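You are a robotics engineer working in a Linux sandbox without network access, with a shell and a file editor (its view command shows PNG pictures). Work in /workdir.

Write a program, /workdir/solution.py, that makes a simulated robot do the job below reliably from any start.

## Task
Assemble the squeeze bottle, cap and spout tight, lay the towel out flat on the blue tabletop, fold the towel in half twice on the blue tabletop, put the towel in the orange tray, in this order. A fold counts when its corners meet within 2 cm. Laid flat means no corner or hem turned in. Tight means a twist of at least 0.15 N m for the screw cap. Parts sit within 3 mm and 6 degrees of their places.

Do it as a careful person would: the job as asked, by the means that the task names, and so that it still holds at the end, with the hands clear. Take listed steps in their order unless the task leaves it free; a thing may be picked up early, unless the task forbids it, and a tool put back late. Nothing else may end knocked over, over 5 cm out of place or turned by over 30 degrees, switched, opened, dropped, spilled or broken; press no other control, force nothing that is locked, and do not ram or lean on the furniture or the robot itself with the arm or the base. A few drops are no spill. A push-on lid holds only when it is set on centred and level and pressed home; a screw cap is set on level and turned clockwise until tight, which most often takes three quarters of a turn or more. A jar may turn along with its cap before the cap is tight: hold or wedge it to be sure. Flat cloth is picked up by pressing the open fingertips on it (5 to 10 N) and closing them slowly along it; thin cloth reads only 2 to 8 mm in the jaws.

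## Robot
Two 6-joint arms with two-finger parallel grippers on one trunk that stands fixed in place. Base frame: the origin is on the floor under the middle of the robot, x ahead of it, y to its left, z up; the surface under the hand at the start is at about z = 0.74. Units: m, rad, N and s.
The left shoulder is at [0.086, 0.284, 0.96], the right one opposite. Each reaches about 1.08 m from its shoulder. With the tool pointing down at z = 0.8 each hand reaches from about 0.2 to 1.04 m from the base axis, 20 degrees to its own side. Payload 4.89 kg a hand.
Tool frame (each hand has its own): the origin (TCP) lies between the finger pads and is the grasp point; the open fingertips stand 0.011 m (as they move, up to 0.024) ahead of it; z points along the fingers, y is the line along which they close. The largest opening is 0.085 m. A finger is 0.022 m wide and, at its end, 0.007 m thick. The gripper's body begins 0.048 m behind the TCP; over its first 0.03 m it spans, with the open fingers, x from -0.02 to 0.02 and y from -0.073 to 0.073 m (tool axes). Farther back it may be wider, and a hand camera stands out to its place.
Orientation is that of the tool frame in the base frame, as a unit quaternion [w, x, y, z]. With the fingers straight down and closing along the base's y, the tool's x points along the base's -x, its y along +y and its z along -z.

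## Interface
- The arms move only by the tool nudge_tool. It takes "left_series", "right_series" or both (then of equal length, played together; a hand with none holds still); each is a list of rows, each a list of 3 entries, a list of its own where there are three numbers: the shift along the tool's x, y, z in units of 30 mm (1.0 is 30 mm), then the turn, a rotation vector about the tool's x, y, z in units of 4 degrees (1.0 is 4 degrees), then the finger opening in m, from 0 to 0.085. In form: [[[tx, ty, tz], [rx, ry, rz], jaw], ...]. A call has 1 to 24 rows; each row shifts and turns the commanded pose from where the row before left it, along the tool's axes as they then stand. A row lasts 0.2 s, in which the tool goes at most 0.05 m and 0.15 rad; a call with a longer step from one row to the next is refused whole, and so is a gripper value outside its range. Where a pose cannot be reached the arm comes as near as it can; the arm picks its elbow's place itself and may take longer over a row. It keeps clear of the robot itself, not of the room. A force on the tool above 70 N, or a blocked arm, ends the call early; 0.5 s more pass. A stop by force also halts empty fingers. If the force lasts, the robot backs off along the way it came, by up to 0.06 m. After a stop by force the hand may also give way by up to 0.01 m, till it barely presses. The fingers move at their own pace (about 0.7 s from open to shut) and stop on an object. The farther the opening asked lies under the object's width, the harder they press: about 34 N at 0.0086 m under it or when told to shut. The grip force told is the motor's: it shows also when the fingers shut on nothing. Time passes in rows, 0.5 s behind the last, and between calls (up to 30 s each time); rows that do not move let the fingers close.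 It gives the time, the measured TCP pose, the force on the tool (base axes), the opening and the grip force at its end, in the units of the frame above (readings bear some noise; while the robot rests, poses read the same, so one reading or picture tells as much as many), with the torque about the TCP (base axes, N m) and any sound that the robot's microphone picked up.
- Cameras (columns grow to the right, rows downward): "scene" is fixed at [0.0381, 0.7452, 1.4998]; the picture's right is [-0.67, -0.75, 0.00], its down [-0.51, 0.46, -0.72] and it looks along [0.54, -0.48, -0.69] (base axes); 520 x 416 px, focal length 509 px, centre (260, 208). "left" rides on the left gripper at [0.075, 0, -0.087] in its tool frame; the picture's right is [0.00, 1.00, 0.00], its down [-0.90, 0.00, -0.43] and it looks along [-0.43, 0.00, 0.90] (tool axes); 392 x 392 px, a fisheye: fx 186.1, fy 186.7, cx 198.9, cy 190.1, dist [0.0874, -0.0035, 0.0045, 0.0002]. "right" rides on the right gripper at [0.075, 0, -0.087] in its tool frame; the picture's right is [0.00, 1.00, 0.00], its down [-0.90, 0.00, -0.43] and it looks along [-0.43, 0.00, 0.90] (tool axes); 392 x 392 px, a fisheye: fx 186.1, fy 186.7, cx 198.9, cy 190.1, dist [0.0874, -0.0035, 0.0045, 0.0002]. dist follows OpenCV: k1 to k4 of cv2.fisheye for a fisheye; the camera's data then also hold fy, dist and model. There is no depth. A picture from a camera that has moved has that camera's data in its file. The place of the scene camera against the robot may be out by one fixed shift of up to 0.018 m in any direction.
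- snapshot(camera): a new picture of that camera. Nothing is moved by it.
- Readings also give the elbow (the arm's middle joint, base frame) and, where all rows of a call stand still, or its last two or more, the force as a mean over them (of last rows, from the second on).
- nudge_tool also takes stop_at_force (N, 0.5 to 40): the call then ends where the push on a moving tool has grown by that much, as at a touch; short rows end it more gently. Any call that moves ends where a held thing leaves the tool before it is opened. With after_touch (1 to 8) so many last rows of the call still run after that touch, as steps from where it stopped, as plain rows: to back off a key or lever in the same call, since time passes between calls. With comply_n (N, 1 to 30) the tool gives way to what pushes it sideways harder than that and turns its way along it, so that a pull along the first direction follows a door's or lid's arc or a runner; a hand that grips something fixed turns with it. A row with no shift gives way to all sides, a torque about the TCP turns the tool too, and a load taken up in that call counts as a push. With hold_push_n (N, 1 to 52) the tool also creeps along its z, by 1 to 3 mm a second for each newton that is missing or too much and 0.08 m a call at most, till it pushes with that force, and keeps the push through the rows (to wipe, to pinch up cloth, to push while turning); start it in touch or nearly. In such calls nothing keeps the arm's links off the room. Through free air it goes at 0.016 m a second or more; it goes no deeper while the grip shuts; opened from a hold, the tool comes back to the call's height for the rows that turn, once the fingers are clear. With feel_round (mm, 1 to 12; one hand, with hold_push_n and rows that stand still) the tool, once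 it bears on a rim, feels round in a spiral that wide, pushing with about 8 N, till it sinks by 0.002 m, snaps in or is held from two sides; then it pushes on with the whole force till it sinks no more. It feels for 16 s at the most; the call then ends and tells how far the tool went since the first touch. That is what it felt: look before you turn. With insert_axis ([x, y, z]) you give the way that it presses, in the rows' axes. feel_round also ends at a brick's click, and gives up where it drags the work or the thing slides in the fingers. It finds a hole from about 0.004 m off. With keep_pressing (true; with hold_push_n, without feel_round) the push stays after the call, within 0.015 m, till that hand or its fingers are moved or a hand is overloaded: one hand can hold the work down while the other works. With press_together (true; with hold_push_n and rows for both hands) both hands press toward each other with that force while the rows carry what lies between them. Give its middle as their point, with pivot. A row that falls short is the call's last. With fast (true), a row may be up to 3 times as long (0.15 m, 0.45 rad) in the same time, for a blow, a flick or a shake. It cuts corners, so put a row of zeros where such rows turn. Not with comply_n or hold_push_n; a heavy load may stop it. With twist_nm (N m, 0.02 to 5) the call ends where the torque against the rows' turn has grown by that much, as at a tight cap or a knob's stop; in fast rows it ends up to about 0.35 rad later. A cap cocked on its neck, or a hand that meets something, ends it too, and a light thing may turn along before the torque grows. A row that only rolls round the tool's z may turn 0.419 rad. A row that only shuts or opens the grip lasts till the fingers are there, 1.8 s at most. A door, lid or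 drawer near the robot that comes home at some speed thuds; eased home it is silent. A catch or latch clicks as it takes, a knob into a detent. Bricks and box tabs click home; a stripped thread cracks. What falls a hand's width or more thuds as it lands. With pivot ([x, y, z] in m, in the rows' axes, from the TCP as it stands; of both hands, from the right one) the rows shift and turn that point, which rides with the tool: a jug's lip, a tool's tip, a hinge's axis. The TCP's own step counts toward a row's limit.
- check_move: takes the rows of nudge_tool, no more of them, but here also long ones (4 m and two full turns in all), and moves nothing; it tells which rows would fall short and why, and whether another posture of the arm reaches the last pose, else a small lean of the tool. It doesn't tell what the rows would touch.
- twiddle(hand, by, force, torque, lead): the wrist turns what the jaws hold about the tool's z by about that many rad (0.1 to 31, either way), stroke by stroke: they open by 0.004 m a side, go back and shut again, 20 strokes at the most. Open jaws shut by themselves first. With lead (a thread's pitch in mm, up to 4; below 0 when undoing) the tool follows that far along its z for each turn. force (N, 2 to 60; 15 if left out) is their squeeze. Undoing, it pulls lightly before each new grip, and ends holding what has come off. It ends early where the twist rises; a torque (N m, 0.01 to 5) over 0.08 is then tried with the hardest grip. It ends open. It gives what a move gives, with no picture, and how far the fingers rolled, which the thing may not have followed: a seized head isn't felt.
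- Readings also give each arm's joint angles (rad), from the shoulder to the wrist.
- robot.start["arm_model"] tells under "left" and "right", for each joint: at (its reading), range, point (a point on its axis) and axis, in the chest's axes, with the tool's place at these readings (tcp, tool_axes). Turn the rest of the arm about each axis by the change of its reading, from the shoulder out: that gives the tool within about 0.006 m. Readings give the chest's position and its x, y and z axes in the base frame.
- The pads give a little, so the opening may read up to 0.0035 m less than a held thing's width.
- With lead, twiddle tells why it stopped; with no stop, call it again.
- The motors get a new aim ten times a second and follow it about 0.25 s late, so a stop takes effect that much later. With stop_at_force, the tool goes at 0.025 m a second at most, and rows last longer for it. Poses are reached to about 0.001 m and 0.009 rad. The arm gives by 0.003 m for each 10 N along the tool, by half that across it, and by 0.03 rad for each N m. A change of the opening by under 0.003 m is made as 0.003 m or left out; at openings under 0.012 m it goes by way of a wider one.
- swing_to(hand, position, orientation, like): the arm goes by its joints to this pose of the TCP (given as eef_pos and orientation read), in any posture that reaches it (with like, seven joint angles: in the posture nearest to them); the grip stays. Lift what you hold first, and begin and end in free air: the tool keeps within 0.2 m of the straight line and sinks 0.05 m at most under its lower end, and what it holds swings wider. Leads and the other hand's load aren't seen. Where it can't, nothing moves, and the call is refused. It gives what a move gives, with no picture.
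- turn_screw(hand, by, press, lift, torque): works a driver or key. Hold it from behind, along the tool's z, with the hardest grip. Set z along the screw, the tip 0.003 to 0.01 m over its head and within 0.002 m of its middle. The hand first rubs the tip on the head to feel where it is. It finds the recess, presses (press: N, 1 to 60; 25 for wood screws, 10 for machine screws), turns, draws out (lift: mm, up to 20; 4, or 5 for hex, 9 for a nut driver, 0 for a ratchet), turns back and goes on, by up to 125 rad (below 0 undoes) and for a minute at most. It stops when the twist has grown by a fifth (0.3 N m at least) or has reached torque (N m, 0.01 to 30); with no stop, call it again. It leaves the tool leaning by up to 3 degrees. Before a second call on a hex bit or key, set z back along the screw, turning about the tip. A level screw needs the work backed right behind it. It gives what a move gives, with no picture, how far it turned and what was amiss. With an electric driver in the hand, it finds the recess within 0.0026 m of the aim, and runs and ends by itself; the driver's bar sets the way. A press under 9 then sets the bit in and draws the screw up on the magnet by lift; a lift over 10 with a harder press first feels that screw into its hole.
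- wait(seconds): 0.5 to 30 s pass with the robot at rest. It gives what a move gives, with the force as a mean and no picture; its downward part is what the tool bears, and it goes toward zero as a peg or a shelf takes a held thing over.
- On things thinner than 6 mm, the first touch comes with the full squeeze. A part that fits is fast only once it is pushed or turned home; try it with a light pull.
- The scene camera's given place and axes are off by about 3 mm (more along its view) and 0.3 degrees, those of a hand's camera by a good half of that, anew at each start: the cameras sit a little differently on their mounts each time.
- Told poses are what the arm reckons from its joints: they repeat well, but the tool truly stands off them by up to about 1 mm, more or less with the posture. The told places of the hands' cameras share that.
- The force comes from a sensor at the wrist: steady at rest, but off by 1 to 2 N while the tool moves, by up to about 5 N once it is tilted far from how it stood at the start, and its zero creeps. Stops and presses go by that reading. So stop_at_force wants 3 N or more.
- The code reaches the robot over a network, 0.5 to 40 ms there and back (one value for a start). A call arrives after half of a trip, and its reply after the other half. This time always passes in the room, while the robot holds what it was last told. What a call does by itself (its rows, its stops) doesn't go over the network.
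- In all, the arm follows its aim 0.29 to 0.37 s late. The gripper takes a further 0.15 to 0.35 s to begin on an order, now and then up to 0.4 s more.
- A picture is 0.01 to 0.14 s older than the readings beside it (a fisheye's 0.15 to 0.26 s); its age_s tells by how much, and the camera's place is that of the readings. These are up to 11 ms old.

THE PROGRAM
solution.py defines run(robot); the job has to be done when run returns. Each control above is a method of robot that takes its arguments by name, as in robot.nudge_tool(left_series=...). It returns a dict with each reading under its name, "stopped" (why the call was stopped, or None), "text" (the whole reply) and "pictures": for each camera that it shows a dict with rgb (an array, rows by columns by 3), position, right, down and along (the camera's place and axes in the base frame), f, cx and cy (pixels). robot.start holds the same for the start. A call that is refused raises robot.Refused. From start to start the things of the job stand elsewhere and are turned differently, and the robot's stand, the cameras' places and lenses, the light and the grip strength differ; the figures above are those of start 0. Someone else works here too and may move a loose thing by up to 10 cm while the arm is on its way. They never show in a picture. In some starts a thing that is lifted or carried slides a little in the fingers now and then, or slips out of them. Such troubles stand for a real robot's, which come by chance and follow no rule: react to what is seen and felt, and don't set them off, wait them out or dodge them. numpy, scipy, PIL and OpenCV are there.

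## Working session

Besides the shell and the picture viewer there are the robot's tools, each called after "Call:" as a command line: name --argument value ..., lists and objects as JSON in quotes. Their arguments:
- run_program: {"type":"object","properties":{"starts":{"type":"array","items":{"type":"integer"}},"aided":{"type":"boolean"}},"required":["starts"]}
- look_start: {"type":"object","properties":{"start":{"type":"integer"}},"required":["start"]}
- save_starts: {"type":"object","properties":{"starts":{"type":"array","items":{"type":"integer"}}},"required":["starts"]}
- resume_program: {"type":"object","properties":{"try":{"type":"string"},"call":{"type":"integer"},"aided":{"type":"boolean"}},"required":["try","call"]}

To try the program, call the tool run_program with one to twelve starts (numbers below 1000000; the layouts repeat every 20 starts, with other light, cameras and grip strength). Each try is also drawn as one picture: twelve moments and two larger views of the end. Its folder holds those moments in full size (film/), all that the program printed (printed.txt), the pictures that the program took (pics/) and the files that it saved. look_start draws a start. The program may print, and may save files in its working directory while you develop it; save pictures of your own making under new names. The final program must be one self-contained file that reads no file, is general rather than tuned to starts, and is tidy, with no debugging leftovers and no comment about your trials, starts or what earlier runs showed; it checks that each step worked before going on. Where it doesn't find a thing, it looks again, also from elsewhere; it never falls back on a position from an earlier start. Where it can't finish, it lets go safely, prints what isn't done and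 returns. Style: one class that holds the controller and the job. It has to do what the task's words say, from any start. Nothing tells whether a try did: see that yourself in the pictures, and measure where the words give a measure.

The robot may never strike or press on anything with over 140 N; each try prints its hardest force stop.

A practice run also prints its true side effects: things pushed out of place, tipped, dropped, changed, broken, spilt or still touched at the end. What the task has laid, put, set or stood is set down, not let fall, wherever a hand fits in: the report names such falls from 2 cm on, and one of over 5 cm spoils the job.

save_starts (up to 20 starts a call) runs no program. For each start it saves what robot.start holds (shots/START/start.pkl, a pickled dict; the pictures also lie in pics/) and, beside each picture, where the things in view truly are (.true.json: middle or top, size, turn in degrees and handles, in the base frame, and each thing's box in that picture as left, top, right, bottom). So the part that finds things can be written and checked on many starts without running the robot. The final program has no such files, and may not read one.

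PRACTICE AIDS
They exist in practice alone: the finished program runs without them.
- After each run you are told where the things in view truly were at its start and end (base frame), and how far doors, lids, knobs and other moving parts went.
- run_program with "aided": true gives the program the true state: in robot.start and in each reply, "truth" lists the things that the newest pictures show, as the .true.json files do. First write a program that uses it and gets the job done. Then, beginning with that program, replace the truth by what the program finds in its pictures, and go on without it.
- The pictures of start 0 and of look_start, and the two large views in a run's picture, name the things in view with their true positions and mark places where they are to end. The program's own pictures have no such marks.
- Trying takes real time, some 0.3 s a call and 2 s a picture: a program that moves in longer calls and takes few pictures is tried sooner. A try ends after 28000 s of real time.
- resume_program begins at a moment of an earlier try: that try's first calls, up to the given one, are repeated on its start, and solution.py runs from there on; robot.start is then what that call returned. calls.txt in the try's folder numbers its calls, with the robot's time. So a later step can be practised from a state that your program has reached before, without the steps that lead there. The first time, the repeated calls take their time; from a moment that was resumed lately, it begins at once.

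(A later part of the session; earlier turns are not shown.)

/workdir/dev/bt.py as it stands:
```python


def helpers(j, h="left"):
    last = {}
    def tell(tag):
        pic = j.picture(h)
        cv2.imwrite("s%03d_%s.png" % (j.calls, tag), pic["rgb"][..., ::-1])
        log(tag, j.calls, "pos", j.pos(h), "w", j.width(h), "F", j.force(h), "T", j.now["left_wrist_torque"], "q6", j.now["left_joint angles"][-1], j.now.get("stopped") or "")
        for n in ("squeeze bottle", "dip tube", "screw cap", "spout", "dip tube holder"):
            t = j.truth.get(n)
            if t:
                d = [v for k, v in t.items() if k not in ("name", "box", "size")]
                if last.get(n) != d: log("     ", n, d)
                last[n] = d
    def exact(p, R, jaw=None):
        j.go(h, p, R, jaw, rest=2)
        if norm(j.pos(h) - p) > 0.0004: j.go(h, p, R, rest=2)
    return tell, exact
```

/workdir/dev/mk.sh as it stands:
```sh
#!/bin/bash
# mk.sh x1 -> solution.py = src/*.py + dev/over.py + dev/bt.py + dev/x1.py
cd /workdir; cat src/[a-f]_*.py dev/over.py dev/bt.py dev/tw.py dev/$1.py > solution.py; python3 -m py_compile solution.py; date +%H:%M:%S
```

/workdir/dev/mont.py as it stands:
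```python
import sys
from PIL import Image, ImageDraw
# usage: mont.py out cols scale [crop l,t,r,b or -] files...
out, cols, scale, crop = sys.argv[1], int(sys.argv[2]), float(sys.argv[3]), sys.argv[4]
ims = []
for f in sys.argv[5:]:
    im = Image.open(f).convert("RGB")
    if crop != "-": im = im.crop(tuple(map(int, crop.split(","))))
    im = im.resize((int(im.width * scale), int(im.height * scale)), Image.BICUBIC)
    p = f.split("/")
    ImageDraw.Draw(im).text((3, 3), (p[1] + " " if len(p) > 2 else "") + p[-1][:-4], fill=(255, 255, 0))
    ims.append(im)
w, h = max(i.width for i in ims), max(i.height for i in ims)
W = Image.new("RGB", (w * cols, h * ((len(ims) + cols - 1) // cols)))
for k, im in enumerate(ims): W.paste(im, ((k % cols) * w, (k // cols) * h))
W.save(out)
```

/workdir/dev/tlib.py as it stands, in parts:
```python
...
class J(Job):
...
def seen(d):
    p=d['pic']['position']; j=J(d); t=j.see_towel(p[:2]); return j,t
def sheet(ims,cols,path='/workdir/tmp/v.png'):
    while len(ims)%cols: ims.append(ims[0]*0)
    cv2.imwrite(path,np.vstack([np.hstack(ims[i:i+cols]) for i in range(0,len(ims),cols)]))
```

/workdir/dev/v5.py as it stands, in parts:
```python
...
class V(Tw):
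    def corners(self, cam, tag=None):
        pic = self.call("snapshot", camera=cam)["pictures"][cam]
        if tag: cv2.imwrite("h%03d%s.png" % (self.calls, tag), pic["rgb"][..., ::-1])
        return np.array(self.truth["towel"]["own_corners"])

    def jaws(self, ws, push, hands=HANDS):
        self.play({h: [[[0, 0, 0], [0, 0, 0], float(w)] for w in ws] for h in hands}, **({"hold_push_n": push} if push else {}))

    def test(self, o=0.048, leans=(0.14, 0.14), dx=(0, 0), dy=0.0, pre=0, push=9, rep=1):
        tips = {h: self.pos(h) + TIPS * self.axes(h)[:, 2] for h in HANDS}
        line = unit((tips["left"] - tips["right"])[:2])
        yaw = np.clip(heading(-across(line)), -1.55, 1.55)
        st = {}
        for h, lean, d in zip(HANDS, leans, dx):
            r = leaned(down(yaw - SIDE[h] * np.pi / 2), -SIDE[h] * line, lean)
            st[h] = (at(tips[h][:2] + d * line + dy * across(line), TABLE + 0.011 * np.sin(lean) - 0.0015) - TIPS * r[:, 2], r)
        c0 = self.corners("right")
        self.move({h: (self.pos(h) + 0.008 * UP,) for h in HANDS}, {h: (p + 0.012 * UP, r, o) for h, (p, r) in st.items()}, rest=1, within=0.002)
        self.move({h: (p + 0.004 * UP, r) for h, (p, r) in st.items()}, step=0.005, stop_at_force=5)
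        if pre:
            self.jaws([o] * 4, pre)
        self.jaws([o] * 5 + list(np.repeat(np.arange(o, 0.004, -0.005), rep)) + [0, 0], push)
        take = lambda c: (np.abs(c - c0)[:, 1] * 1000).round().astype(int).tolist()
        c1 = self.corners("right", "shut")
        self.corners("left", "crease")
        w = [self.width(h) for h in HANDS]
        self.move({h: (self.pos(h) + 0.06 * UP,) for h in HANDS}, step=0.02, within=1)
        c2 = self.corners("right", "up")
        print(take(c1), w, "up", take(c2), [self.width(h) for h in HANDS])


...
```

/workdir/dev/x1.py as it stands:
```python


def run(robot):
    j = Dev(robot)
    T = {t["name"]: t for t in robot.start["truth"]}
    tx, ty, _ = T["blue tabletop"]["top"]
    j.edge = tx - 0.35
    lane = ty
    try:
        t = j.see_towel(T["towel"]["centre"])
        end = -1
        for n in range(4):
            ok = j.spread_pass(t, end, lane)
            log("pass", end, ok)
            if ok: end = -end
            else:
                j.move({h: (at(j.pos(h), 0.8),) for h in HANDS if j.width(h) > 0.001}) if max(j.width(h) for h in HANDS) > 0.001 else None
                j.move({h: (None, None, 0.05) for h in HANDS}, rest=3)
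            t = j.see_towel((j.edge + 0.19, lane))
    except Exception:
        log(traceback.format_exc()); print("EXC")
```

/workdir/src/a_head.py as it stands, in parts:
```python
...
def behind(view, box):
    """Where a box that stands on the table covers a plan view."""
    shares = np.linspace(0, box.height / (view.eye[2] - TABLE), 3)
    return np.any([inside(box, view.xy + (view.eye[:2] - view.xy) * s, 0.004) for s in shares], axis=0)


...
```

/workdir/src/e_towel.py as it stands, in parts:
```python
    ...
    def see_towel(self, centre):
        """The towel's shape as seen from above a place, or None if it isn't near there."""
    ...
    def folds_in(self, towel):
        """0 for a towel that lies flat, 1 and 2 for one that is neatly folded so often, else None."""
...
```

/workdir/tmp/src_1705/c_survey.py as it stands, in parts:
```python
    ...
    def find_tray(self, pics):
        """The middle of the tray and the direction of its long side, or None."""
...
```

Call:
resume_program --try "065_start412" --call 84 --aided true

```text
start 412: the program ran to its end; ended at 241 s after 9 calls; force stops 0; side effects: wu cloth is still touched; picture: runs/074_start412/film.png
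truly, at the start (base frame, m): squeeze bottle middle [0.69, 0.318, 0.804], turned -126.0 degrees; dip tube middle [0.871, 0.258, 0.806], turned -72.0 degrees; screw cap middle [0.824, 0.367, 0.752], turned -108.0 degrees; spout middle [0.884, 0.205, 0.806], turned -72.0 degrees; towel middle [0.685, 0.089, 0.757], its own corners [[0.644, 0.021, 0.741], [0.694, -0.031, 0.743], [0.704, 0.226, 0.741], [0.571, 0.205, 0.741]], 30% lying open; blue tabletop top [0.82, 0.0, 0.74], turned 90.0 degrees; tray top [0.71, -0.365, 0.744], turned -90.0 degrees; dip tube holder middle [0.879, 0.235, 0.765], turned -72.0 degrees
truly, at the end (base frame, m): squeeze bottle middle [0.69, 0.318, 0.804], turned -126.0 degrees; dip tube middle [0.871, 0.258, 0.806], turned -72.0 degrees; screw cap middle [0.824, 0.367, 0.752], turned -108.0 degrees; spout middle [0.884, 0.205, 0.806], turned -72.0 degrees; towel middle [0.614, -0.013, 0.756], its own corners [[0.54, -0.196, 0.742], [0.539, -0.193, 0.741], [0.54, 0.172, 0.741], [0.543, 0.166, 0.744]], 44% lying open; blue tabletop top [0.82, 0.0, 0.74], turned 90.0 degrees; tray top [0.71, -0.365, 0.744], turned -90.0 degrees; dip tube holder middle [0.879, 0.235, 0.765], turned -72.0 degrees; orange tray middle [0.71, -0.365, 0.757], turned -90.0 degrees; squeeze bottle leaflet middle [1.06, 0.18, 0.873], turned -90.0 degrees; washed small beaker middle [1.09, -0.1, 0.776], turned -110.0 degrees; washed small beaker middle [1.078, -0.17, 0.776], turned -99.0 degrees
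{'leans': (0.29, 0.0)}
[18, 17, 18, 17] [0.0031, 0.0043] up [36, 35, 34, 34] [0.0031, 0.0043]
```

Call:
resume_program --try "065_start412" --call 84 --aided true

```text
start 412: the program ran to its end; ended at 242 s after 10 calls; force stops 0; side effects: wu cloth is still touched; picture: runs/075_start412/film.png
truly, at the start (base frame, m): squeeze bottle middle [0.69, 0.318, 0.804], turned -126.0 degrees; dip tube middle [0.871, 0.258, 0.806], turned -72.0 degrees; screw cap middle [0.824, 0.367, 0.752], turned -108.0 degrees; spout middle [0.884, 0.205, 0.806], turned -72.0 degrees; towel middle [0.685, 0.089, 0.757], its own corners [[0.644, 0.021, 0.741], [0.694, -0.031, 0.743], [0.704, 0.226, 0.741], [0.571, 0.205, 0.741]], 30% lying open; blue tabletop top [0.82, 0.0, 0.74], turned 90.0 degrees; tray top [0.71, -0.365, 0.744], turned -90.0 degrees; dip tube holder middle [0.879, 0.235, 0.765], turned -72.0 degrees
truly, at the end (base frame, m): squeeze bottle middle [0.69, 0.318, 0.804], turned -126.0 degrees; dip tube middle [0.871, 0.258, 0.806], turned -72.0 degrees; screw cap middle [0.824, 0.367, 0.752], turned -108.0 degrees; spout middle [0.884, 0.205, 0.806], turned -72.0 degrees; towel middle [0.615, -0.014, 0.756], its own corners [[0.54, -0.196, 0.742], [0.54, -0.193, 0.741], [0.542, 0.172, 0.741], [0.545, 0.166, 0.744]], 43% lying open; blue tabletop top [0.82, 0.0, 0.74], turned 90.0 degrees; tray top [0.71, -0.365, 0.744], turned -90.0 degrees; dip tube holder middle [0.879, 0.235, 0.765], turned -72.0 degrees; orange tray middle [0.71, -0.365, 0.757], turned -90.0 degrees; squeeze bottle leaflet middle [1.06, 0.18, 0.873], turned -90.0 degrees; washed small beaker middle [1.09, -0.1, 0.776], turned -110.0 degrees; washed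 small beaker middle [1.078, -0.17, 0.776], turned -99.0 degrees
{'pre': 3}
[18, 18, 18, 17] [0.0031, 0.0048] up [36, 35, 34, 34] [0.0031, 0.0048]
```

```bash
cd /workdir; python3 - <<'E'
s=open('dev/v5.py').read()
s=s[:s.index("FIRST = ")]+'''FIRST = 76
VARIANTS = [dict(), dict(pre=4, push=16), dict(leans=(0.29, 0.0), pre=4, push=16)]
'''
open('dev/v5.py','w').write(s)
E
sh dev/mk.sh v5
```

```text
20:28:21
```

Call:
resume_program --try "065_start412" --call 84 --aided true

```text
start 412: the program ran to its end; ended at 239 s after 9 calls; force stops 0; side effects: wu cloth is still touched; picture: runs/076_start412/film.png
truly, at the start (base frame, m): squeeze bottle middle [0.69, 0.318, 0.804], turned -126.0 degrees; dip tube middle [0.871, 0.258, 0.806], turned -72.0 degrees; screw cap middle [0.824, 0.367, 0.752], turned -108.0 degrees; spout middle [0.884, 0.205, 0.806], turned -72.0 degrees; towel middle [0.685, 0.089, 0.757], its own corners [[0.644, 0.021, 0.741], [0.694, -0.031, 0.743], [0.704, 0.226, 0.741], [0.571, 0.205, 0.741]], 30% lying open; blue tabletop top [0.82, 0.0, 0.74], turned 90.0 degrees; tray top [0.71, -0.365, 0.744], turned -90.0 degrees; dip tube holder middle [0.879, 0.235, 0.765], turned -72.0 degrees
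truly, at the end (base frame, m): squeeze bottle middle [0.69, 0.318, 0.804], turned -126.0 degrees; dip tube middle [0.871, 0.258, 0.806], turned -72.0 degrees; screw cap middle [0.824, 0.367, 0.752], turned -108.0 degrees; spout middle [0.884, 0.205, 0.806], turned -72.0 degrees; towel middle [0.615, -0.013, 0.756], its own corners [[0.541, -0.196, 0.742], [0.54, -0.192, 0.741], [0.542, 0.172, 0.741], [0.545, 0.166, 0.744]], 44% lying open; blue tabletop top [0.82, 0.0, 0.74], turned 90.0 degrees; tray top [0.71, -0.365, 0.744], turned -90.0 degrees; dip tube holder middle [0.879, 0.235, 0.765], turned -72.0 degrees; orange tray middle [0.71, -0.365, 0.757], turned -90.0 degrees; squeeze bottle leaflet middle [1.06, 0.18, 0.873], turned -90.0 degrees; washed small beaker middle [1.09, -0.1, 0.776], turned -110.0 degrees; washed small beaker middle [1.078, -0.17, 0.776], turned -99.0 degrees
{}
[18, 18, 17, 17] [0.0031, 0.0043] up [36, 36, 34, 34] [0.0031, 0.0043]
```

Call:
resume_program --try "065_start412" --call 84 --aided true

```text
start 412: the program ran to its end; ended at 249 s after 10 calls; force stops 0; side effects: wu cloth is still touched; picture: runs/077_start412/film.png
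truly, at the start (base frame, m): squeeze bottle middle [0.69, 0.318, 0.804], turned -126.0 degrees; dip tube middle [0.871, 0.258, 0.806], turned -72.0 degrees; screw cap middle [0.824, 0.367, 0.752], turned -108.0 degrees; spout middle [0.884, 0.205, 0.806], turned -72.0 degrees; towel middle [0.685, 0.089, 0.757], its own corners [[0.644, 0.021, 0.741], [0.694, -0.031, 0.743], [0.704, 0.226, 0.741], [0.571, 0.205, 0.741]], 30% lying open; blue tabletop top [0.82, 0.0, 0.74], turned 90.0 degrees; tray top [0.71, -0.365, 0.744], turned -90.0 degrees; dip tube holder middle [0.879, 0.235, 0.765], turned -72.0 degrees
truly, at the end (base frame, m): squeeze bottle middle [0.69, 0.318, 0.804], turned -126.0 degrees; dip tube middle [0.871, 0.258, 0.806], turned -72.0 degrees; screw cap middle [0.824, 0.367, 0.752], turned -108.0 degrees; spout middle [0.884, 0.205, 0.806], turned -72.0 degrees; towel middle [0.613, -0.012, 0.754], its own corners [[0.532, -0.188, 0.743], [0.54, -0.196, 0.741], [0.543, 0.177, 0.741], [0.546, 0.171, 0.744]], 44% lying open; blue tabletop top [0.82, 0.0, 0.74], turned 90.0 degrees; tray top [0.71, -0.365, 0.744], turned -90.0 degrees; dip tube holder middle [0.879, 0.235, 0.765], turned -72.0 degrees; orange tray middle [0.71, -0.365, 0.757], turned -90.0 degrees; squeeze bottle leaflet middle [1.06, 0.18, 0.873], turned -90.0 degrees; washed small beaker middle [1.09, -0.1, 0.776], turned -110.0 degrees; washed small beaker middle [1.078, -0.17, 0.776], turned -99.0 degrees
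{'pre': 4, 'push': 16}
[34, 22, 19, 18] [0.0036, 0.0084] up [44, 32, 29, 29] [0.0031, 0.0036]
```

Call:
resume_program --try "065_start412" --call 84 --aided true

```text
start 412: the program ran to its end; ended at 242 s after 10 calls; force stops 0; side effects: wu cloth is still touched; picture: runs/078_start412/film.png
truly, at the start (base frame, m): squeeze bottle middle [0.69, 0.318, 0.804], turned -126.0 degrees; dip tube middle [0.871, 0.258, 0.806], turned -72.0 degrees; screw cap middle [0.824, 0.367, 0.752], turned -108.0 degrees; spout middle [0.884, 0.205, 0.806], turned -72.0 degrees; towel middle [0.685, 0.089, 0.757], its own corners [[0.644, 0.021, 0.741], [0.694, -0.031, 0.743], [0.704, 0.226, 0.741], [0.571, 0.205, 0.741]], 30% lying open; blue tabletop top [0.82, 0.0, 0.74], turned 90.0 degrees; tray top [0.71, -0.365, 0.744], turned -90.0 degrees; dip tube holder middle [0.879, 0.235, 0.765], turned -72.0 degrees
truly, at the end (base frame, m): squeeze bottle middle [0.69, 0.318, 0.804], turned -126.0 degrees; dip tube middle [0.871, 0.258, 0.806], turned -72.0 degrees; screw cap middle [0.824, 0.367, 0.752], turned -108.0 degrees; spout middle [0.884, 0.205, 0.806], turned -72.0 degrees; towel middle [0.608, -0.011, 0.756], its own corners [[0.512, -0.178, 0.741], [0.526, -0.187, 0.741], [0.542, 0.175, 0.741], [0.545, 0.169, 0.744]], 43% lying open; blue tabletop top [0.82, 0.0, 0.74], turned 90.0 degrees; tray top [0.71, -0.365, 0.744], turned -90.0 degrees; dip tube holder middle [0.879, 0.235, 0.765], turned -72.0 degrees; orange tray middle [0.71, -0.365, 0.757], turned -90.0 degrees; squeeze bottle leaflet middle [1.06, 0.18, 0.873], turned -90.0 degrees; washed small beaker middle [1.09, -0.1, 0.776], turned -110.0 degrees; washed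 small beaker middle [1.078, -0.17, 0.776], turned -99.0 degrees
{'leans': (0.29, 0.0), 'pre': 4, 'push': 16}
[33, 23, 17, 17] [0.0031, 0.0048] up [54, 41, 31, 30] [0.0031, 0.0048]
```

```bash
cd /workdir; python3 - <<'E'
s=open('dev/v5.py').read()
s=s.replace("pre=0, push=9, rep=1):","pre=0, push=9, rep=1, till=None, low=3):")
s=s.replace("""        self.jaws([o] * 5 + list(np.repeat(np.arange(o, 0.004, -0.005), rep)) + [0, 0], push)
""","""        if till:
            self.jaws([o] * 5 + list(np.arange(o, till - 0.001, -0.005)), push)
            self.corners("right", "mid")
            self.jaws([self.jaw["left"]] * 4 + list(np.repeat(np.arange(self.jaw["left"] - 0.005, 0.004, -0.005), rep)) + [0, 0], low)
        else:
            self.jaws([o] * 5 + list(np.repeat(np.arange(o, 0.004, -0.005), rep)) + [0, 0], push)
""")
s=s.replace("""        self.corners("left", "crease")\n""","")
s=s[:s.index("FIRST = ")]+'''FIRST = 79
VARIANTS = [dict(pre=4, push=16, till=0.038), dict(pre=4, push=16, o=0.055), dict(pre=4, push=16, dy=-0.003)]
'''
open('dev/v5.py','w').write(s)
E
sh dev/mk.sh v5
```

```text
20:33:24
```

Call:
resume_program --try "065_start412" --call 84 --aided true

```text
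start 412: the program ran to its end; ended at 248 s after 11 calls; force stops 0; side effects: wu cloth is still touched; picture: runs/079_start412/film.png
truly, at the start (base frame, m): squeeze bottle middle [0.69, 0.318, 0.804], turned -126.0 degrees; dip tube middle [0.871, 0.258, 0.806], turned -72.0 degrees; screw cap middle [0.824, 0.367, 0.752], turned -108.0 degrees; spout middle [0.884, 0.205, 0.806], turned -72.0 degrees; towel middle [0.685, 0.089, 0.757], its own corners [[0.644, 0.021, 0.741], [0.694, -0.031, 0.743], [0.704, 0.226, 0.741], [0.571, 0.205, 0.741]], 30% lying open; blue tabletop top [0.82, 0.0, 0.74], turned 90.0 degrees; tray top [0.71, -0.365, 0.744], turned -90.0 degrees; dip tube holder middle [0.879, 0.235, 0.765], turned -72.0 degrees
truly, at the end (base frame, m): squeeze bottle middle [0.69, 0.318, 0.804], turned -126.0 degrees; dip tube middle [0.871, 0.258, 0.806], turned -72.0 degrees; screw cap middle [0.824, 0.367, 0.752], turned -108.0 degrees; spout middle [0.884, 0.205, 0.806], turned -72.0 degrees; towel middle [0.614, -0.013, 0.757], its own corners [[0.54, -0.195, 0.742], [0.539, -0.191, 0.741], [0.541, 0.17, 0.741], [0.543, 0.164, 0.744]], 43% lying open; blue tabletop top [0.82, 0.0, 0.74], turned 90.0 degrees; tray top [0.71, -0.365, 0.744], turned -90.0 degrees; dip tube holder middle [0.879, 0.235, 0.765], turned -72.0 degrees; orange tray middle [0.71, -0.365, 0.757], turned -90.0 degrees; squeeze bottle leaflet middle [1.06, 0.18, 0.873], turned -90.0 degrees; washed small beaker middle [1.09, -0.1, 0.776], turned -110.0 degrees; washed small beaker middle [1.078, -0.17, 0.776], turned -99.0 degrees
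{'pre': 4, 'push': 16, 'till': 0.038}
[18, 17, 17, 17] [0.0041, 0.0048] up [37, 37, 36, 36] [0.0041, 0.0043]
```

Call:
resume_program --try "065_start412" --call 84 --aided true

```text
start 412: the program ran to its end; ended at 243 s after 9 calls; force stops 0; side effects: wu cloth is still touched; picture: runs/080_start412/film.png
truly, at the start (base frame, m): squeeze bottle middle [0.69, 0.318, 0.804], turned -126.0 degrees; dip tube middle [0.871, 0.258, 0.806], turned -72.0 degrees; screw cap middle [0.824, 0.367, 0.752], turned -108.0 degrees; spout middle [0.884, 0.205, 0.806], turned -72.0 degrees; towel middle [0.685, 0.089, 0.757], its own corners [[0.644, 0.021, 0.741], [0.694, -0.031, 0.743], [0.704, 0.226, 0.741], [0.571, 0.205, 0.741]], 30% lying open; blue tabletop top [0.82, 0.0, 0.74], turned 90.0 degrees; tray top [0.71, -0.365, 0.744], turned -90.0 degrees; dip tube holder middle [0.879, 0.235, 0.765], turned -72.0 degrees
truly, at the end (base frame, m): squeeze bottle middle [0.69, 0.318, 0.804], turned -126.0 degrees; dip tube middle [0.871, 0.258, 0.806], turned -72.0 degrees; screw cap middle [0.824, 0.367, 0.752], turned -108.0 degrees; spout middle [0.884, 0.205, 0.806], turned -72.0 degrees; towel middle [0.614, -0.016, 0.756], its own corners [[0.545, -0.2, 0.742], [0.544, -0.196, 0.741], [0.541, 0.17, 0.741], [0.54, 0.158, 0.743]], 42% lying open; blue tabletop top [0.82, 0.0, 0.74], turned 90.0 degrees; tray top [0.71, -0.365, 0.744], turned -90.0 degrees; dip tube holder middle [0.879, 0.235, 0.765], turned -72.0 degrees; orange tray middle [0.71, -0.365, 0.757], turned -90.0 degrees; squeeze bottle leaflet middle [1.06, 0.18, 0.873], turned -90.0 degrees; washed small beaker middle [1.09, -0.1, 0.776], turned -110.0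 degrees; washed small beaker middle [1.078, -0.17, 0.776], turned -99.0 degrees
{'pre': 4, 'push': 16, 'o': 0.055}
[22, 22, 23, 26] [0.0036, 0.0043] up [32, 32, 36, 42] [0.0031, 0.0041]
```

```bash
cd /workdir; python3 dev/mont.py tmp/a.png 4 1.8 110,140,290,290 runs/07[789]_start412/h*.png runs/080_start412/h*.png
```

```text
(no output)
```

View /workdir/tmp/a.png

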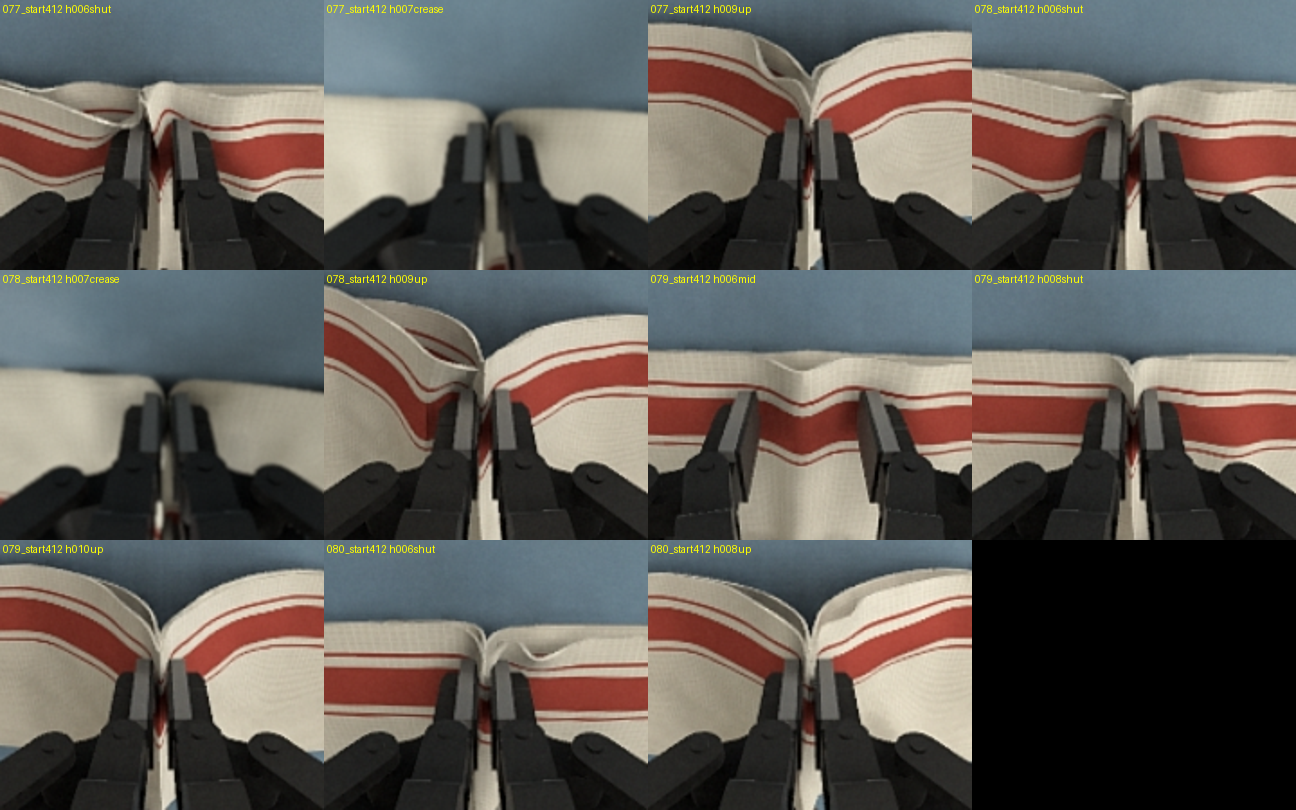

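```bash
cd /workdir; cat dev/tlib.py | head -70; grep -E '^(41[0-9]|42[0-9]|43[0-9]|44[0-5]) ' runs/066_start490/trace.txt | cut -c1-200; python3 dev/mont.py tmp/a.png 3 0.8 40,0,580,410 runs/066_start490/m249.png runs/066_start490/m429.png runs/066_start490/m445.png
```

```text
import glob, pickle, sys
exec(''.join(open(f).read() for f in sorted(glob.glob('/workdir/src/[a-f]_*.py'))))
class J(Job):
    def __init__(s,d):
        s.d=d; s.ironed=True; s.edge=d['edge']; s.places={'tray':SimpleNamespace(middle=d['tray'],axis=np.array([1.,0]),length=.3,width=.225,height=.035)}
    def look_down(s,c): return s.d['pic']
SET=pickle.load(open('/workdir/tmp/set.pkl','rb'))
def seen(d):
    p=d['pic']['position']; j=J(d); t=j.see_towel(p[:2]); return j,t
def sheet(ims,cols,path='/workdir/tmp/v.png'):
    while len(ims)%cols: ims.append(ims[0]*0)
    cv2.imwrite(path,np.vstack([np.hstack(ims[i:i+cols]) for i in range(0,len(ims),cols)]))
410 nudge_tool t=1176.2 {} | r [0.6548, -0.2545, 0.9095] F[-1.0, 0.6, -0.4] T[-0.09, -0.14, -0.03] w0.0400 []
411 nudge_tool t=1179.8 {} | l [0.3987, 0.5201, 1.0401] F[0.5, 0.2, 0.5] T[-0.02, 0.06, -0.01] w0.0853 | r [0.6332, -0.2625, 1.0202] F[-1.1, 0.3, -0.3] T[-0.05, -0.17, -0.03] w0.0853 []
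413 nudge_tool t=1180.9 {} | l [0.4002, 0.5205, 1.0401] F[0.9, -0.1, 0.4] T[0.02, 0.11, -0.02] w0.0848 | r [0.6331, -0.2626, 1.0202] F[-1.5, 0.3, -0.1] T[-0.05, -0.22, -0.02] w0.0853 []
415 nudge_tool t=1183.5 {} | l [0.4003, 0.5187, 1.0401] F[0.2, -0.3, 0.8] T[0.05, 0.04, -0.02] w0.0848 | r [0.3994, -0.5187, 1.0403] F[-0.3, 1.0, 0.3] T[-0.14, -0.03, -0.03] w0.0853 []
416 nudge_tool t=1188.0 {} | r [0.4188, -0.2052, 0.796] F[0.8, 0.9, 22.7] T[-0.06, 0.01, -0.01] w0.0388 []
417 wait t=1189.0 {'seconds': 0.5} | l [0.3998, 0.519, 1.0401] F[-0.7, -0.5, 0.6] T[0.07, -0.11, -0.01] w0.0848 | r [0.4183, -0.2051, 0.7948] F[-0.5, 1.0, 21.0] T[-0.1, -0.05, 0.01] w0.0400 []
418 nudge_tool t=1190.7 {} | r [0.4173, -0.2035, 0.7917] F[0.2, 0.6, 27.3] T[0.05, 0.0, 0.0] w0.0432 []
419 nudge_tool t=1191.6 {'stop_at_force': 5} | r [0.4171, -0.2035, 0.7948] F[-0.1, 0.7, 9.8] T[-0.09, -0.09, -0.02] w0.0369 ["stopped in row 2 (right hand): the force on the tool changed by as much as
420 nudge_tool t=1207.1 {'hold_push_n': 3} | r [0.4157, -0.204, 0.801] F[-1.6, 0.4, 2.1] T[-0.07, -0.17, -0.01] w0.0024 []
421 nudge_tool t=1208.3 {} | r [0.4162, -0.2047, 0.9] F[-0.7, 0.6, -0.8] T[-0.1, -0.11, -0.02] w0.0024 []
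422 nudge_tool t=1210.2 {} | l [0.4002, 0.5203, 1.04] F[-0.1, 0.0, 0.4] T[0.01, -0.02, -0.03] w0.0848 | r [0.4158, -0.2054, 1.0692] F[-1.3, 0.0, -1.1] T[-0.01, -0.2, -0.03] w0.0024 []
423 nudge_tool t=1215.6 {} | r [0.5086, 0.1147, 1.0125] F[-1.0, 0.9, -0.8] T[-0.13, -0.14, -0.06] w0.0024 []
424 nudge_tool t=1219.5 {} | r [0.5101, -0.1017, 0.7791] F[-1.5, 2.2, 6.1] T[-0.03, -0.05, -0.03] w0.0024 []
425 nudge_tool t=1222.7 {} | r [0.5102, -0.1021, 0.7797] F[-1.4, 0.7, -0.2] T[-0.1, -0.19, -0.03] w0.0452 []
426 nudge_tool t=1224.2 {} | r [0.5093, -0.1017, 0.8555] F[-1.5, 0.7, -1.1] T[-0.1, -0.22, -0.04] w0.0452 []
427 nudge_tool t=1225.2 {} | r [0.5094, -0.1016, 0.9096] F[-0.9, 0.3, -0.6] T[-0.04, -0.14, -0.04] w0.0452 []
428 nudge_tool t=1228.9 {} | l [0.4003, 0.5203, 1.04] F[0.9, 0.1, 0.6] T[0.0, 0.11, -0.01] w0.0848 | r [0.5636, 0.0886, 1.0209] F[-1.5, 0.7, -0.7] T[-0.09, -0.23, -0.02] w0.0853 []
430 nudge_tool t=1234.5 {} | l [0.5728, 0.1043, 0.8598] F[0.4, -0.1, 0.3] T[0.02, 0.04, 0.01] w0.0352 | r [0.516, -0.1383, 0.8554] F[-1.0, 0.5, 0.0] T[-0.06, -0.15, -0.01] w0.0356 []
431 nudge_tool t=1235.8 {} | l [0.5751, 0.104, 0.7888] F[1.1, 1.2, 0.7] T[-0.15, 0.14, 0.0] w0.0352 | r [0.5185, -0.1384, 0.7961] F[-1.2, -5.3, 17.6] T[-0.47, -0.3, -0.07] w0.0372 []
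432 wait t=1236.8 {'seconds': 0.5} | l [0.575, 0.104, 0.789] F[1.0, 1.1, 0.8] T[-0.14, 0.12, 0.0] w0.0352 | r [0.5182, -0.1379, 0.7962] F[-0.8, -4.1, 17.3] T[-0.52, -0.31, -0.08] w0.0372 []
433 nudge_tool t=1238.7 {} | l [0.575, 0.1039, 0.789] F[1.2, -0.1, 1.1] T[0.03, 0.14, 0.0] w0.0352 | r [0.5156, -0.1368, 0.7836] F[0.7, -0.4, 4.3] T[-0.13, -0.13, -0.02] w0.0376 []
434 nudge_tool t=1240.1 {'stop_at_force': 5} | l [0.5747, 0.1041, 0.7794] F[0.0, -0.3, 0.6] T[0.04, -0.01, 0.0] w0.0352 | r [0.5156, -0.1364, 0.7781] F[-1.7, 1.7, 2.4] T[-0.03, -0.24, -0.03] w0.0380 [
435 nudge_tool t=1271.1 {'hold_push_n': 3} | l [0.5745, 0.1038, 0.7693] F[0.0, -0.1, 3.1] T[0.06, -0.05, -0.01] w0.0064 | r [0.5156, -0.1366, 0.7828] F[-1.5, 0.2, 2.4] T[0.03, -0.18, -0.25] w0.0268 []
436 nudge_tool t=1272.1 {} | l [0.5741, 0.1054, 0.8189] F[-0.1, 0.0, 0.3] T[0.02, -0.01, -0.02] w0.0040 | r [0.5153, -0.1355, 0.8321] F[-0.3, 1.1, -0.4] T[-0.16, -0.04, -0.01] w0.0264 ['stopped in row
437 nudge_tool t=1273.4 {} | r [0.5146, -0.1356, 0.9101] F[-1.7, 0.5, 0.1] T[-0.06, -0.25, -0.03] w0.0264 []
438 nudge_tool t=1277.0 {} | l [0.5731, 0.1059, 1.0697] F[-0.1, -0.5, 0.8] T[0.1, 0.0, -0.02] w0.0040 | r [0.4001, -0.5198, 1.04] F[-0.5, 1.4, -0.2] T[-0.18, -0.06, -0.02] w0.0848 []
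439 nudge_tool t=1282.4 {} | l [0.5096, 0.2507, 0.8047] F[0.5, -0.2, 1.1] T[0.02, 0.06, -0.08] w0.0036 []
440 nudge_tool t=1283.5 {} | l [0.5083, 0.2783, 0.7762] F[0.1, -0.6, 1.3] T[0.05, -0.01, -0.07] w0.0036 []
441 nudge_tool t=1285.9 {} | l [0.5083, 0.2784, 0.7762] F[-0.1, 0.1, 0.5] T[-0.01, -0.05, 0.0] w0.0448 []
442 nudge_tool t=1287.4 {} | l [0.5087, 0.278, 0.8564] F[0.4, -0.8, 0.4] T[0.12, 0.05, -0.02] w0.0448 []
443 nudge_tool t=1288.4 {} | l [0.5086, 0.2782, 0.9095] F[0.2, -0.5, 0.2] T[0.09, 0.0, -0.02] w0.0448 []
444 nudge_tool t=1292.5 {} | l [0.4005, 0.5202, 1.0406] F[-0.2, -0.9, 0.5] T[0.14, -0.05, -0.01] w0.0848 | r [0.5666, 0.0873, 1.0189] F[-1.4, 0.2, -0.6] T[-0.03, -0.22, -0.02] w0.0848 []
```

View /workdir/tmp/a.png

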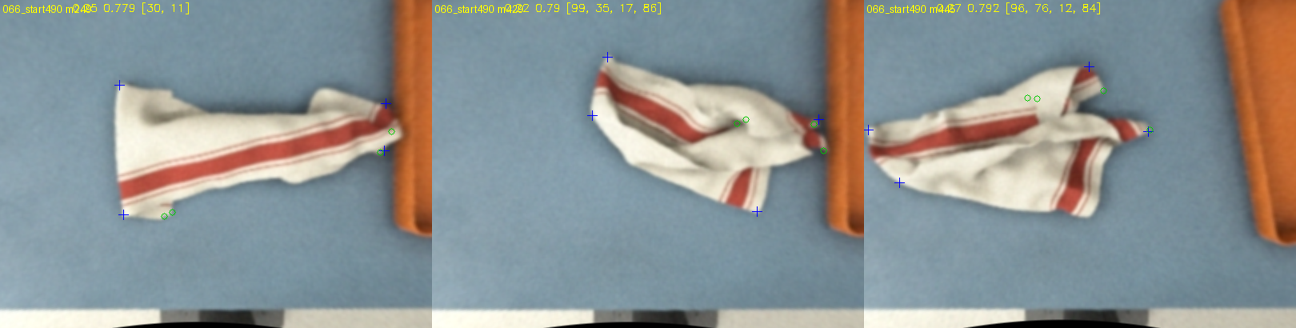

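```bash
cd /workdir; cat dev/tset.py; cat > dev/tglare.py <<'E'
exec(open('/workdir/dev/tlib.py').read())
d=pickle.load(open('/workdir/runs/066_start490/p236.pkl','rb')); d['tray']=np.array([.56,-.265])
j,t=seen(d); v=t.view
print(t.depth,t.breadth,t.fill,t.blunt)
crop=(slice(330,660),slice(250,550))
m=np.dstack([t.mask*255]*3).astype(np.uint8)
g=lambda a,lo,hi: np.dstack([((a-lo)/(hi-lo)*255).clip(0,255)]*3).astype(np.uint8)
sheet([cv2.resize(x[crop],None,fx=1.1,fy=1.1) for x in (v.rgb[...,::-1],m,g(v.warm,0,2),g(v.green,0,1))],4)
for r in range(575,605,4): print(' '.join('%.2f/%.2f'%(v.warm[r,c],v.green[r,c]) for c in range(296,324,3)))
E
python3 dev/tglare.py
```

```text
# collects every look at a flat, strip or folded towel into tmp/set.pkl
import glob, pickle, sys, os, numpy as np
out=[]
for f in sorted(glob.glob('runs/0[3-9]*_start*/m???.png')):
    p=os.path.dirname(f)+'/p'+os.path.basename(f)[1:4]+'.pkl'
    if not os.path.exists(p): continue
    d=pickle.load(open(p,'rb')); tr=d['truth'].get('towel')
    if not tr or 'tray' not in d['truth'] or not d.get('edge'): continue
    own=np.array(tr['own_corners']); g=[np.linalg.norm(own[i]-own[k]) for i in range(4) for k in range(i)]
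    near=sorted(x for x in g if x<.12); lo=tr['lies_open']
    kind='flat' if lo>.93 else 'strip' if len(near)==2 and .45<lo<.58 and max(g)>.4 else 'fold' if len(near)==6 and .24<lo<.33 and tr['top_z']<.785 else None
    if kind:
        t=d['truth']['tray']
        out.append(dict(name=p[5:-4].replace('_start','_').replace('/p',':'),kind=kind,pic=d['pic'],edge=d['edge'],own=own,top=tr['top_z'],open=lo,gap=max(near) if near else 0,tray=np.array(t.get('centre',t.get('top'))[:2])))
pickle.dump(out,open('tmp/set.pkl','wb'))
for k in ('flat','strip','fold'): print(k,sum(o['kind']==k for o in out))
0.23116136209249505 0.16786774062883464 0.9888792490683118 0.006316642290166242
0.05/0.00 0.04/-0.01 0.04/-0.02 0.06/-0.01 0.06/-0.00 0.05/0.01 0.04/-0.00 0.04/-0.00 0.05/0.01 0.05/-0.01
0.03/0.00 0.03/-0.01 0.03/0.00 0.04/-0.00 0.03/-0.01 0.03/0.01 0.03/0.00 0.02/0.02 0.01/0.01 0.03/-0.00
0.02/0.01 0.03/0.01 0.04/0.02 0.03/0.02 0.02/-0.00 0.02/-0.00 0.03/0.00 0.02/0.01 0.02/0.01 0.05/0.01
0.01/0.01 0.03/0.01 0.04/-0.00 0.03/-0.00 0.02/0.00 0.02/-0.01 0.03/0.00 0.03/0.00 0.04/0.01 0.05/0.01
0.02/0.00 0.02/0.01 0.03/0.01 0.02/-0.01 0.02/0.00 0.03/0.01 0.03/-0.01 0.02/-0.01 0.05/0.01 0.05/0.01
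0.02/-0.01 0.04/0.01 0.05/0.02 0.04/0.01 0.04/0.01 0.03/0.01 0.04/0.01 0.03/0.00 0.03/0.01 0.02/0.00
0.02/-0.02 0.02/-0.01 0.03/-0.00 0.03/0.01 0.03/0.02 0.03/0.02 0.03/0.01 0.02/0.00 0.02/0.00 0.04/0.01
0.03/-0.00 0.03/0.00 0.05/0.01 0.04/0.01 0.04/0.01 0.03/0.01 0.04/0.01 0.04/0.00 0.03/0.00 0.03/-0.01
```

View /workdir/tmp/v.png

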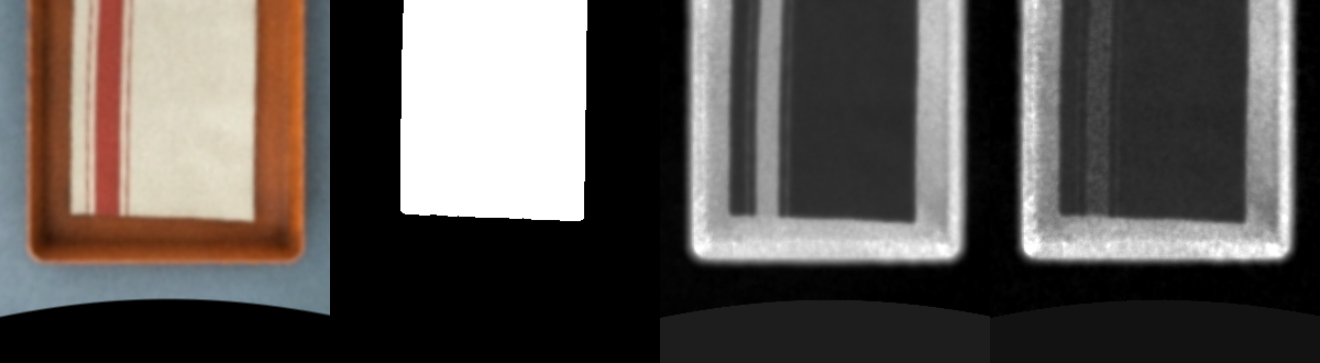

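```bash
cd /workdir; grep -A1 'see 236' runs/066_start490/log.txt | cut -c1-120; cat > dev/tglare.py <<'E'
exec(open('/workdir/dev/tlib.py').read())
d=pickle.load(open('/workdir/runs/066_start490/p236.pkl','rb')); d['tray']=np.array([.56,-.265])
j=J(d); tr=j.find_tray([pickle.load(open('/workdir/runs/066_start490/p234.pkl','rb'))['pic']]); print(tr)
j.places['tray']=tr
t=j.see_towel(tr.middle); v=t.view
print(t.depth,t.breadth,t.fill,t.blunt, j.folds_in(t))
crop=(slice(250,600),slice(250,550))
m=np.dstack([t.mask*255]*3).astype(np.uint8)
g=lambda a,lo,hi: np.dstack([((a-lo)/(hi-lo)*255).clip(0,255)]*3).astype(np.uint8)
sheet([cv2.resize(x[crop],None,fx=1.1,fy=1.1) for x in (v.rgb[...,::-1],m,g(behind(v,tr)*1.,0,1),g(v.orange*1.,0,1))],4)
E
python3 dev/tglare.py
```

```text
see 236 t 622 0.26 0.758 [5, 7, 2, 7, 4, 3] [[-3, 3, 2], [1, 1, 0], [2, -2, -1], [0, -2, -3]]
   236 folds None 0.2318 0.1755 0.959 0.0103
namespace(middle=array([ 0.5575 , -0.26125]), axis=array([ 1.000000e+00, -6.123234e-17]), length=0.2974999389648437, width=0.21999996948242187, height=0.035)
0.23184264774855085 0.1755072379160296 0.9590302244495849 0.010333011556290534 None
```

View /workdir/tmp/v.png

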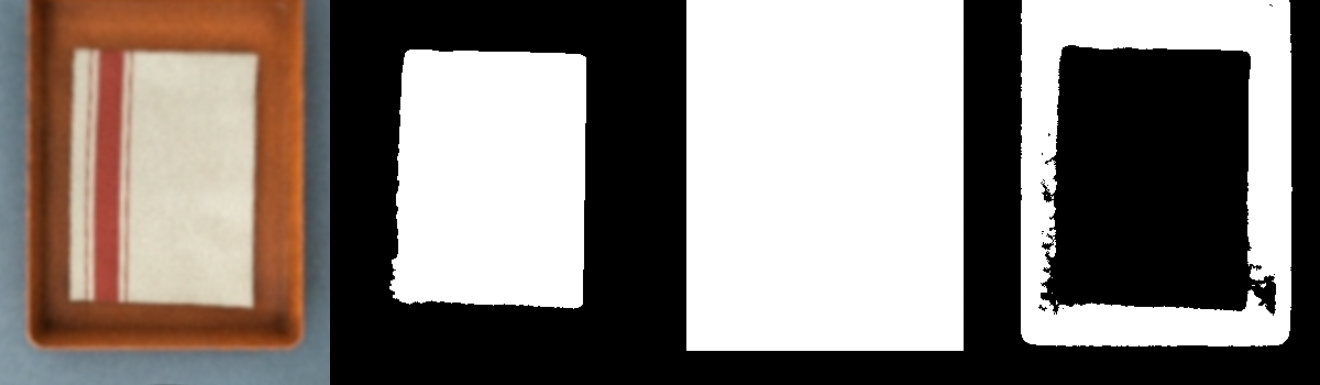

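```bash
cd /workdir; grep -E '^(13[4-9]|15[89]|16[01]) ' runs/066_start483/trace.txt | cut -c1-200; ls runs/066_start483/film | head -3; python3 - <<'E'
import pickle, cv2, numpy as np
a=pickle.load(open('/workdir/runs/066_start483/p131.pkl','rb'))['pic']['rgb'][...,::-1]
t=cv2.imread('/workdir/runs/066_start483/things127.png')
# map centre .7,0 half .85 cell .0025
r=lambda x:int((1.55-x)/.0025); c=lambda y:int((.85-y)/.0025)
t=cv2.resize(t[r(.90):r(.62),c(.56):c(.28)],(392,392),interpolation=cv2.INTER_NEAREST)
cv2.imwrite('/workdir/tmp/a.png',np.hstack([cv2.resize(a[60:300,80:320],(392,392)),t]))
E
grep -E '^13[4-7]' runs/066_start483/calls.txt | cut -c1-200
```

```text
134 nudge_tool t=193.9 {} | l [0.7601, 0.4203, 0.8733] F[0.2, 0.0, -0.3] T[0.0, 0.02, 0.02] w0.0508 []
135 wait t=194.9 {'seconds': 0.5} | l [0.7602, 0.4202, 0.8737] F[0.0, 0.2, 0.0] T[-0.04, 0.01, 0.02] w0.0508 | r [0.4003, -0.52, 1.0388] F[0.4, 0.1, -0.1] T[-0.01, 0.07, 0.0] w0.0852 []
136 nudge_tool t=196.2 {} | l [0.7603, 0.4206, 0.8131] F[0.6, 0.1, 0.0] T[0.0, 0.11, 0.02] w0.0508 []
137 nudge_tool t=197.3 {'stop_at_force': 4} | l [0.7603, 0.4205, 0.8106] F[0.1, 0.2, 1.0] T[0.01, -0.01, 0.01] w0.0512 ["stopped in row 3 (left hand): the force on the tool changed by as much as was a
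138 nudge_tool t=198.8 {} | l [0.7603, 0.4206, 0.8106] F[-0.2, 0.2, 0.0] T[0.0, -0.02, 0.01] w0.0672 []
139 nudge_tool t=199.9 {} | l [0.7602, 0.4205, 0.8606] F[0.4, 0.3, -0.3] T[-0.04, 0.08, 0.0] w0.0672 []
158 nudge_tool t=232.1 {} | l [0.7622, 0.4207, 0.8737] F[0.7, 0.6, 0.4] T[-0.08, 0.12, 0.04] w0.0512 []
159 wait t=233.1 {'seconds': 0.5} | l [0.7622, 0.4206, 0.8737] F[0.1, 0.3, 0.4] T[-0.04, 0.04, 0.02] w0.0512 | r [0.4001, -0.5207, 1.0393] F[0.7, 0.0, -0.4] T[0.01, 0.09, 0.01] w0.0852 []
160 nudge_tool t=234.4 {} | l [0.7614, 0.4197, 0.8129] F[0.2, 0.4, 0.6] T[-0.04, 0.04, 0.01] w0.0512 []
161 nudge_tool t=235.5 {'stop_at_force': 4} | l [0.7616, 0.4199, 0.8105] F[0.3, 0.2, 1.2] T[-0.01, 0.03, 0.01] w0.0512 ["stopped in row 3 (left hand): the force on the tool changed by as much as was a
00_0s.png
01_34s.png
02_60s.png
134 193.9 s nudge_tool
135 194.9 s wait
136 196.2 s nudge_tool
137 197.3 s nudge_tool
```

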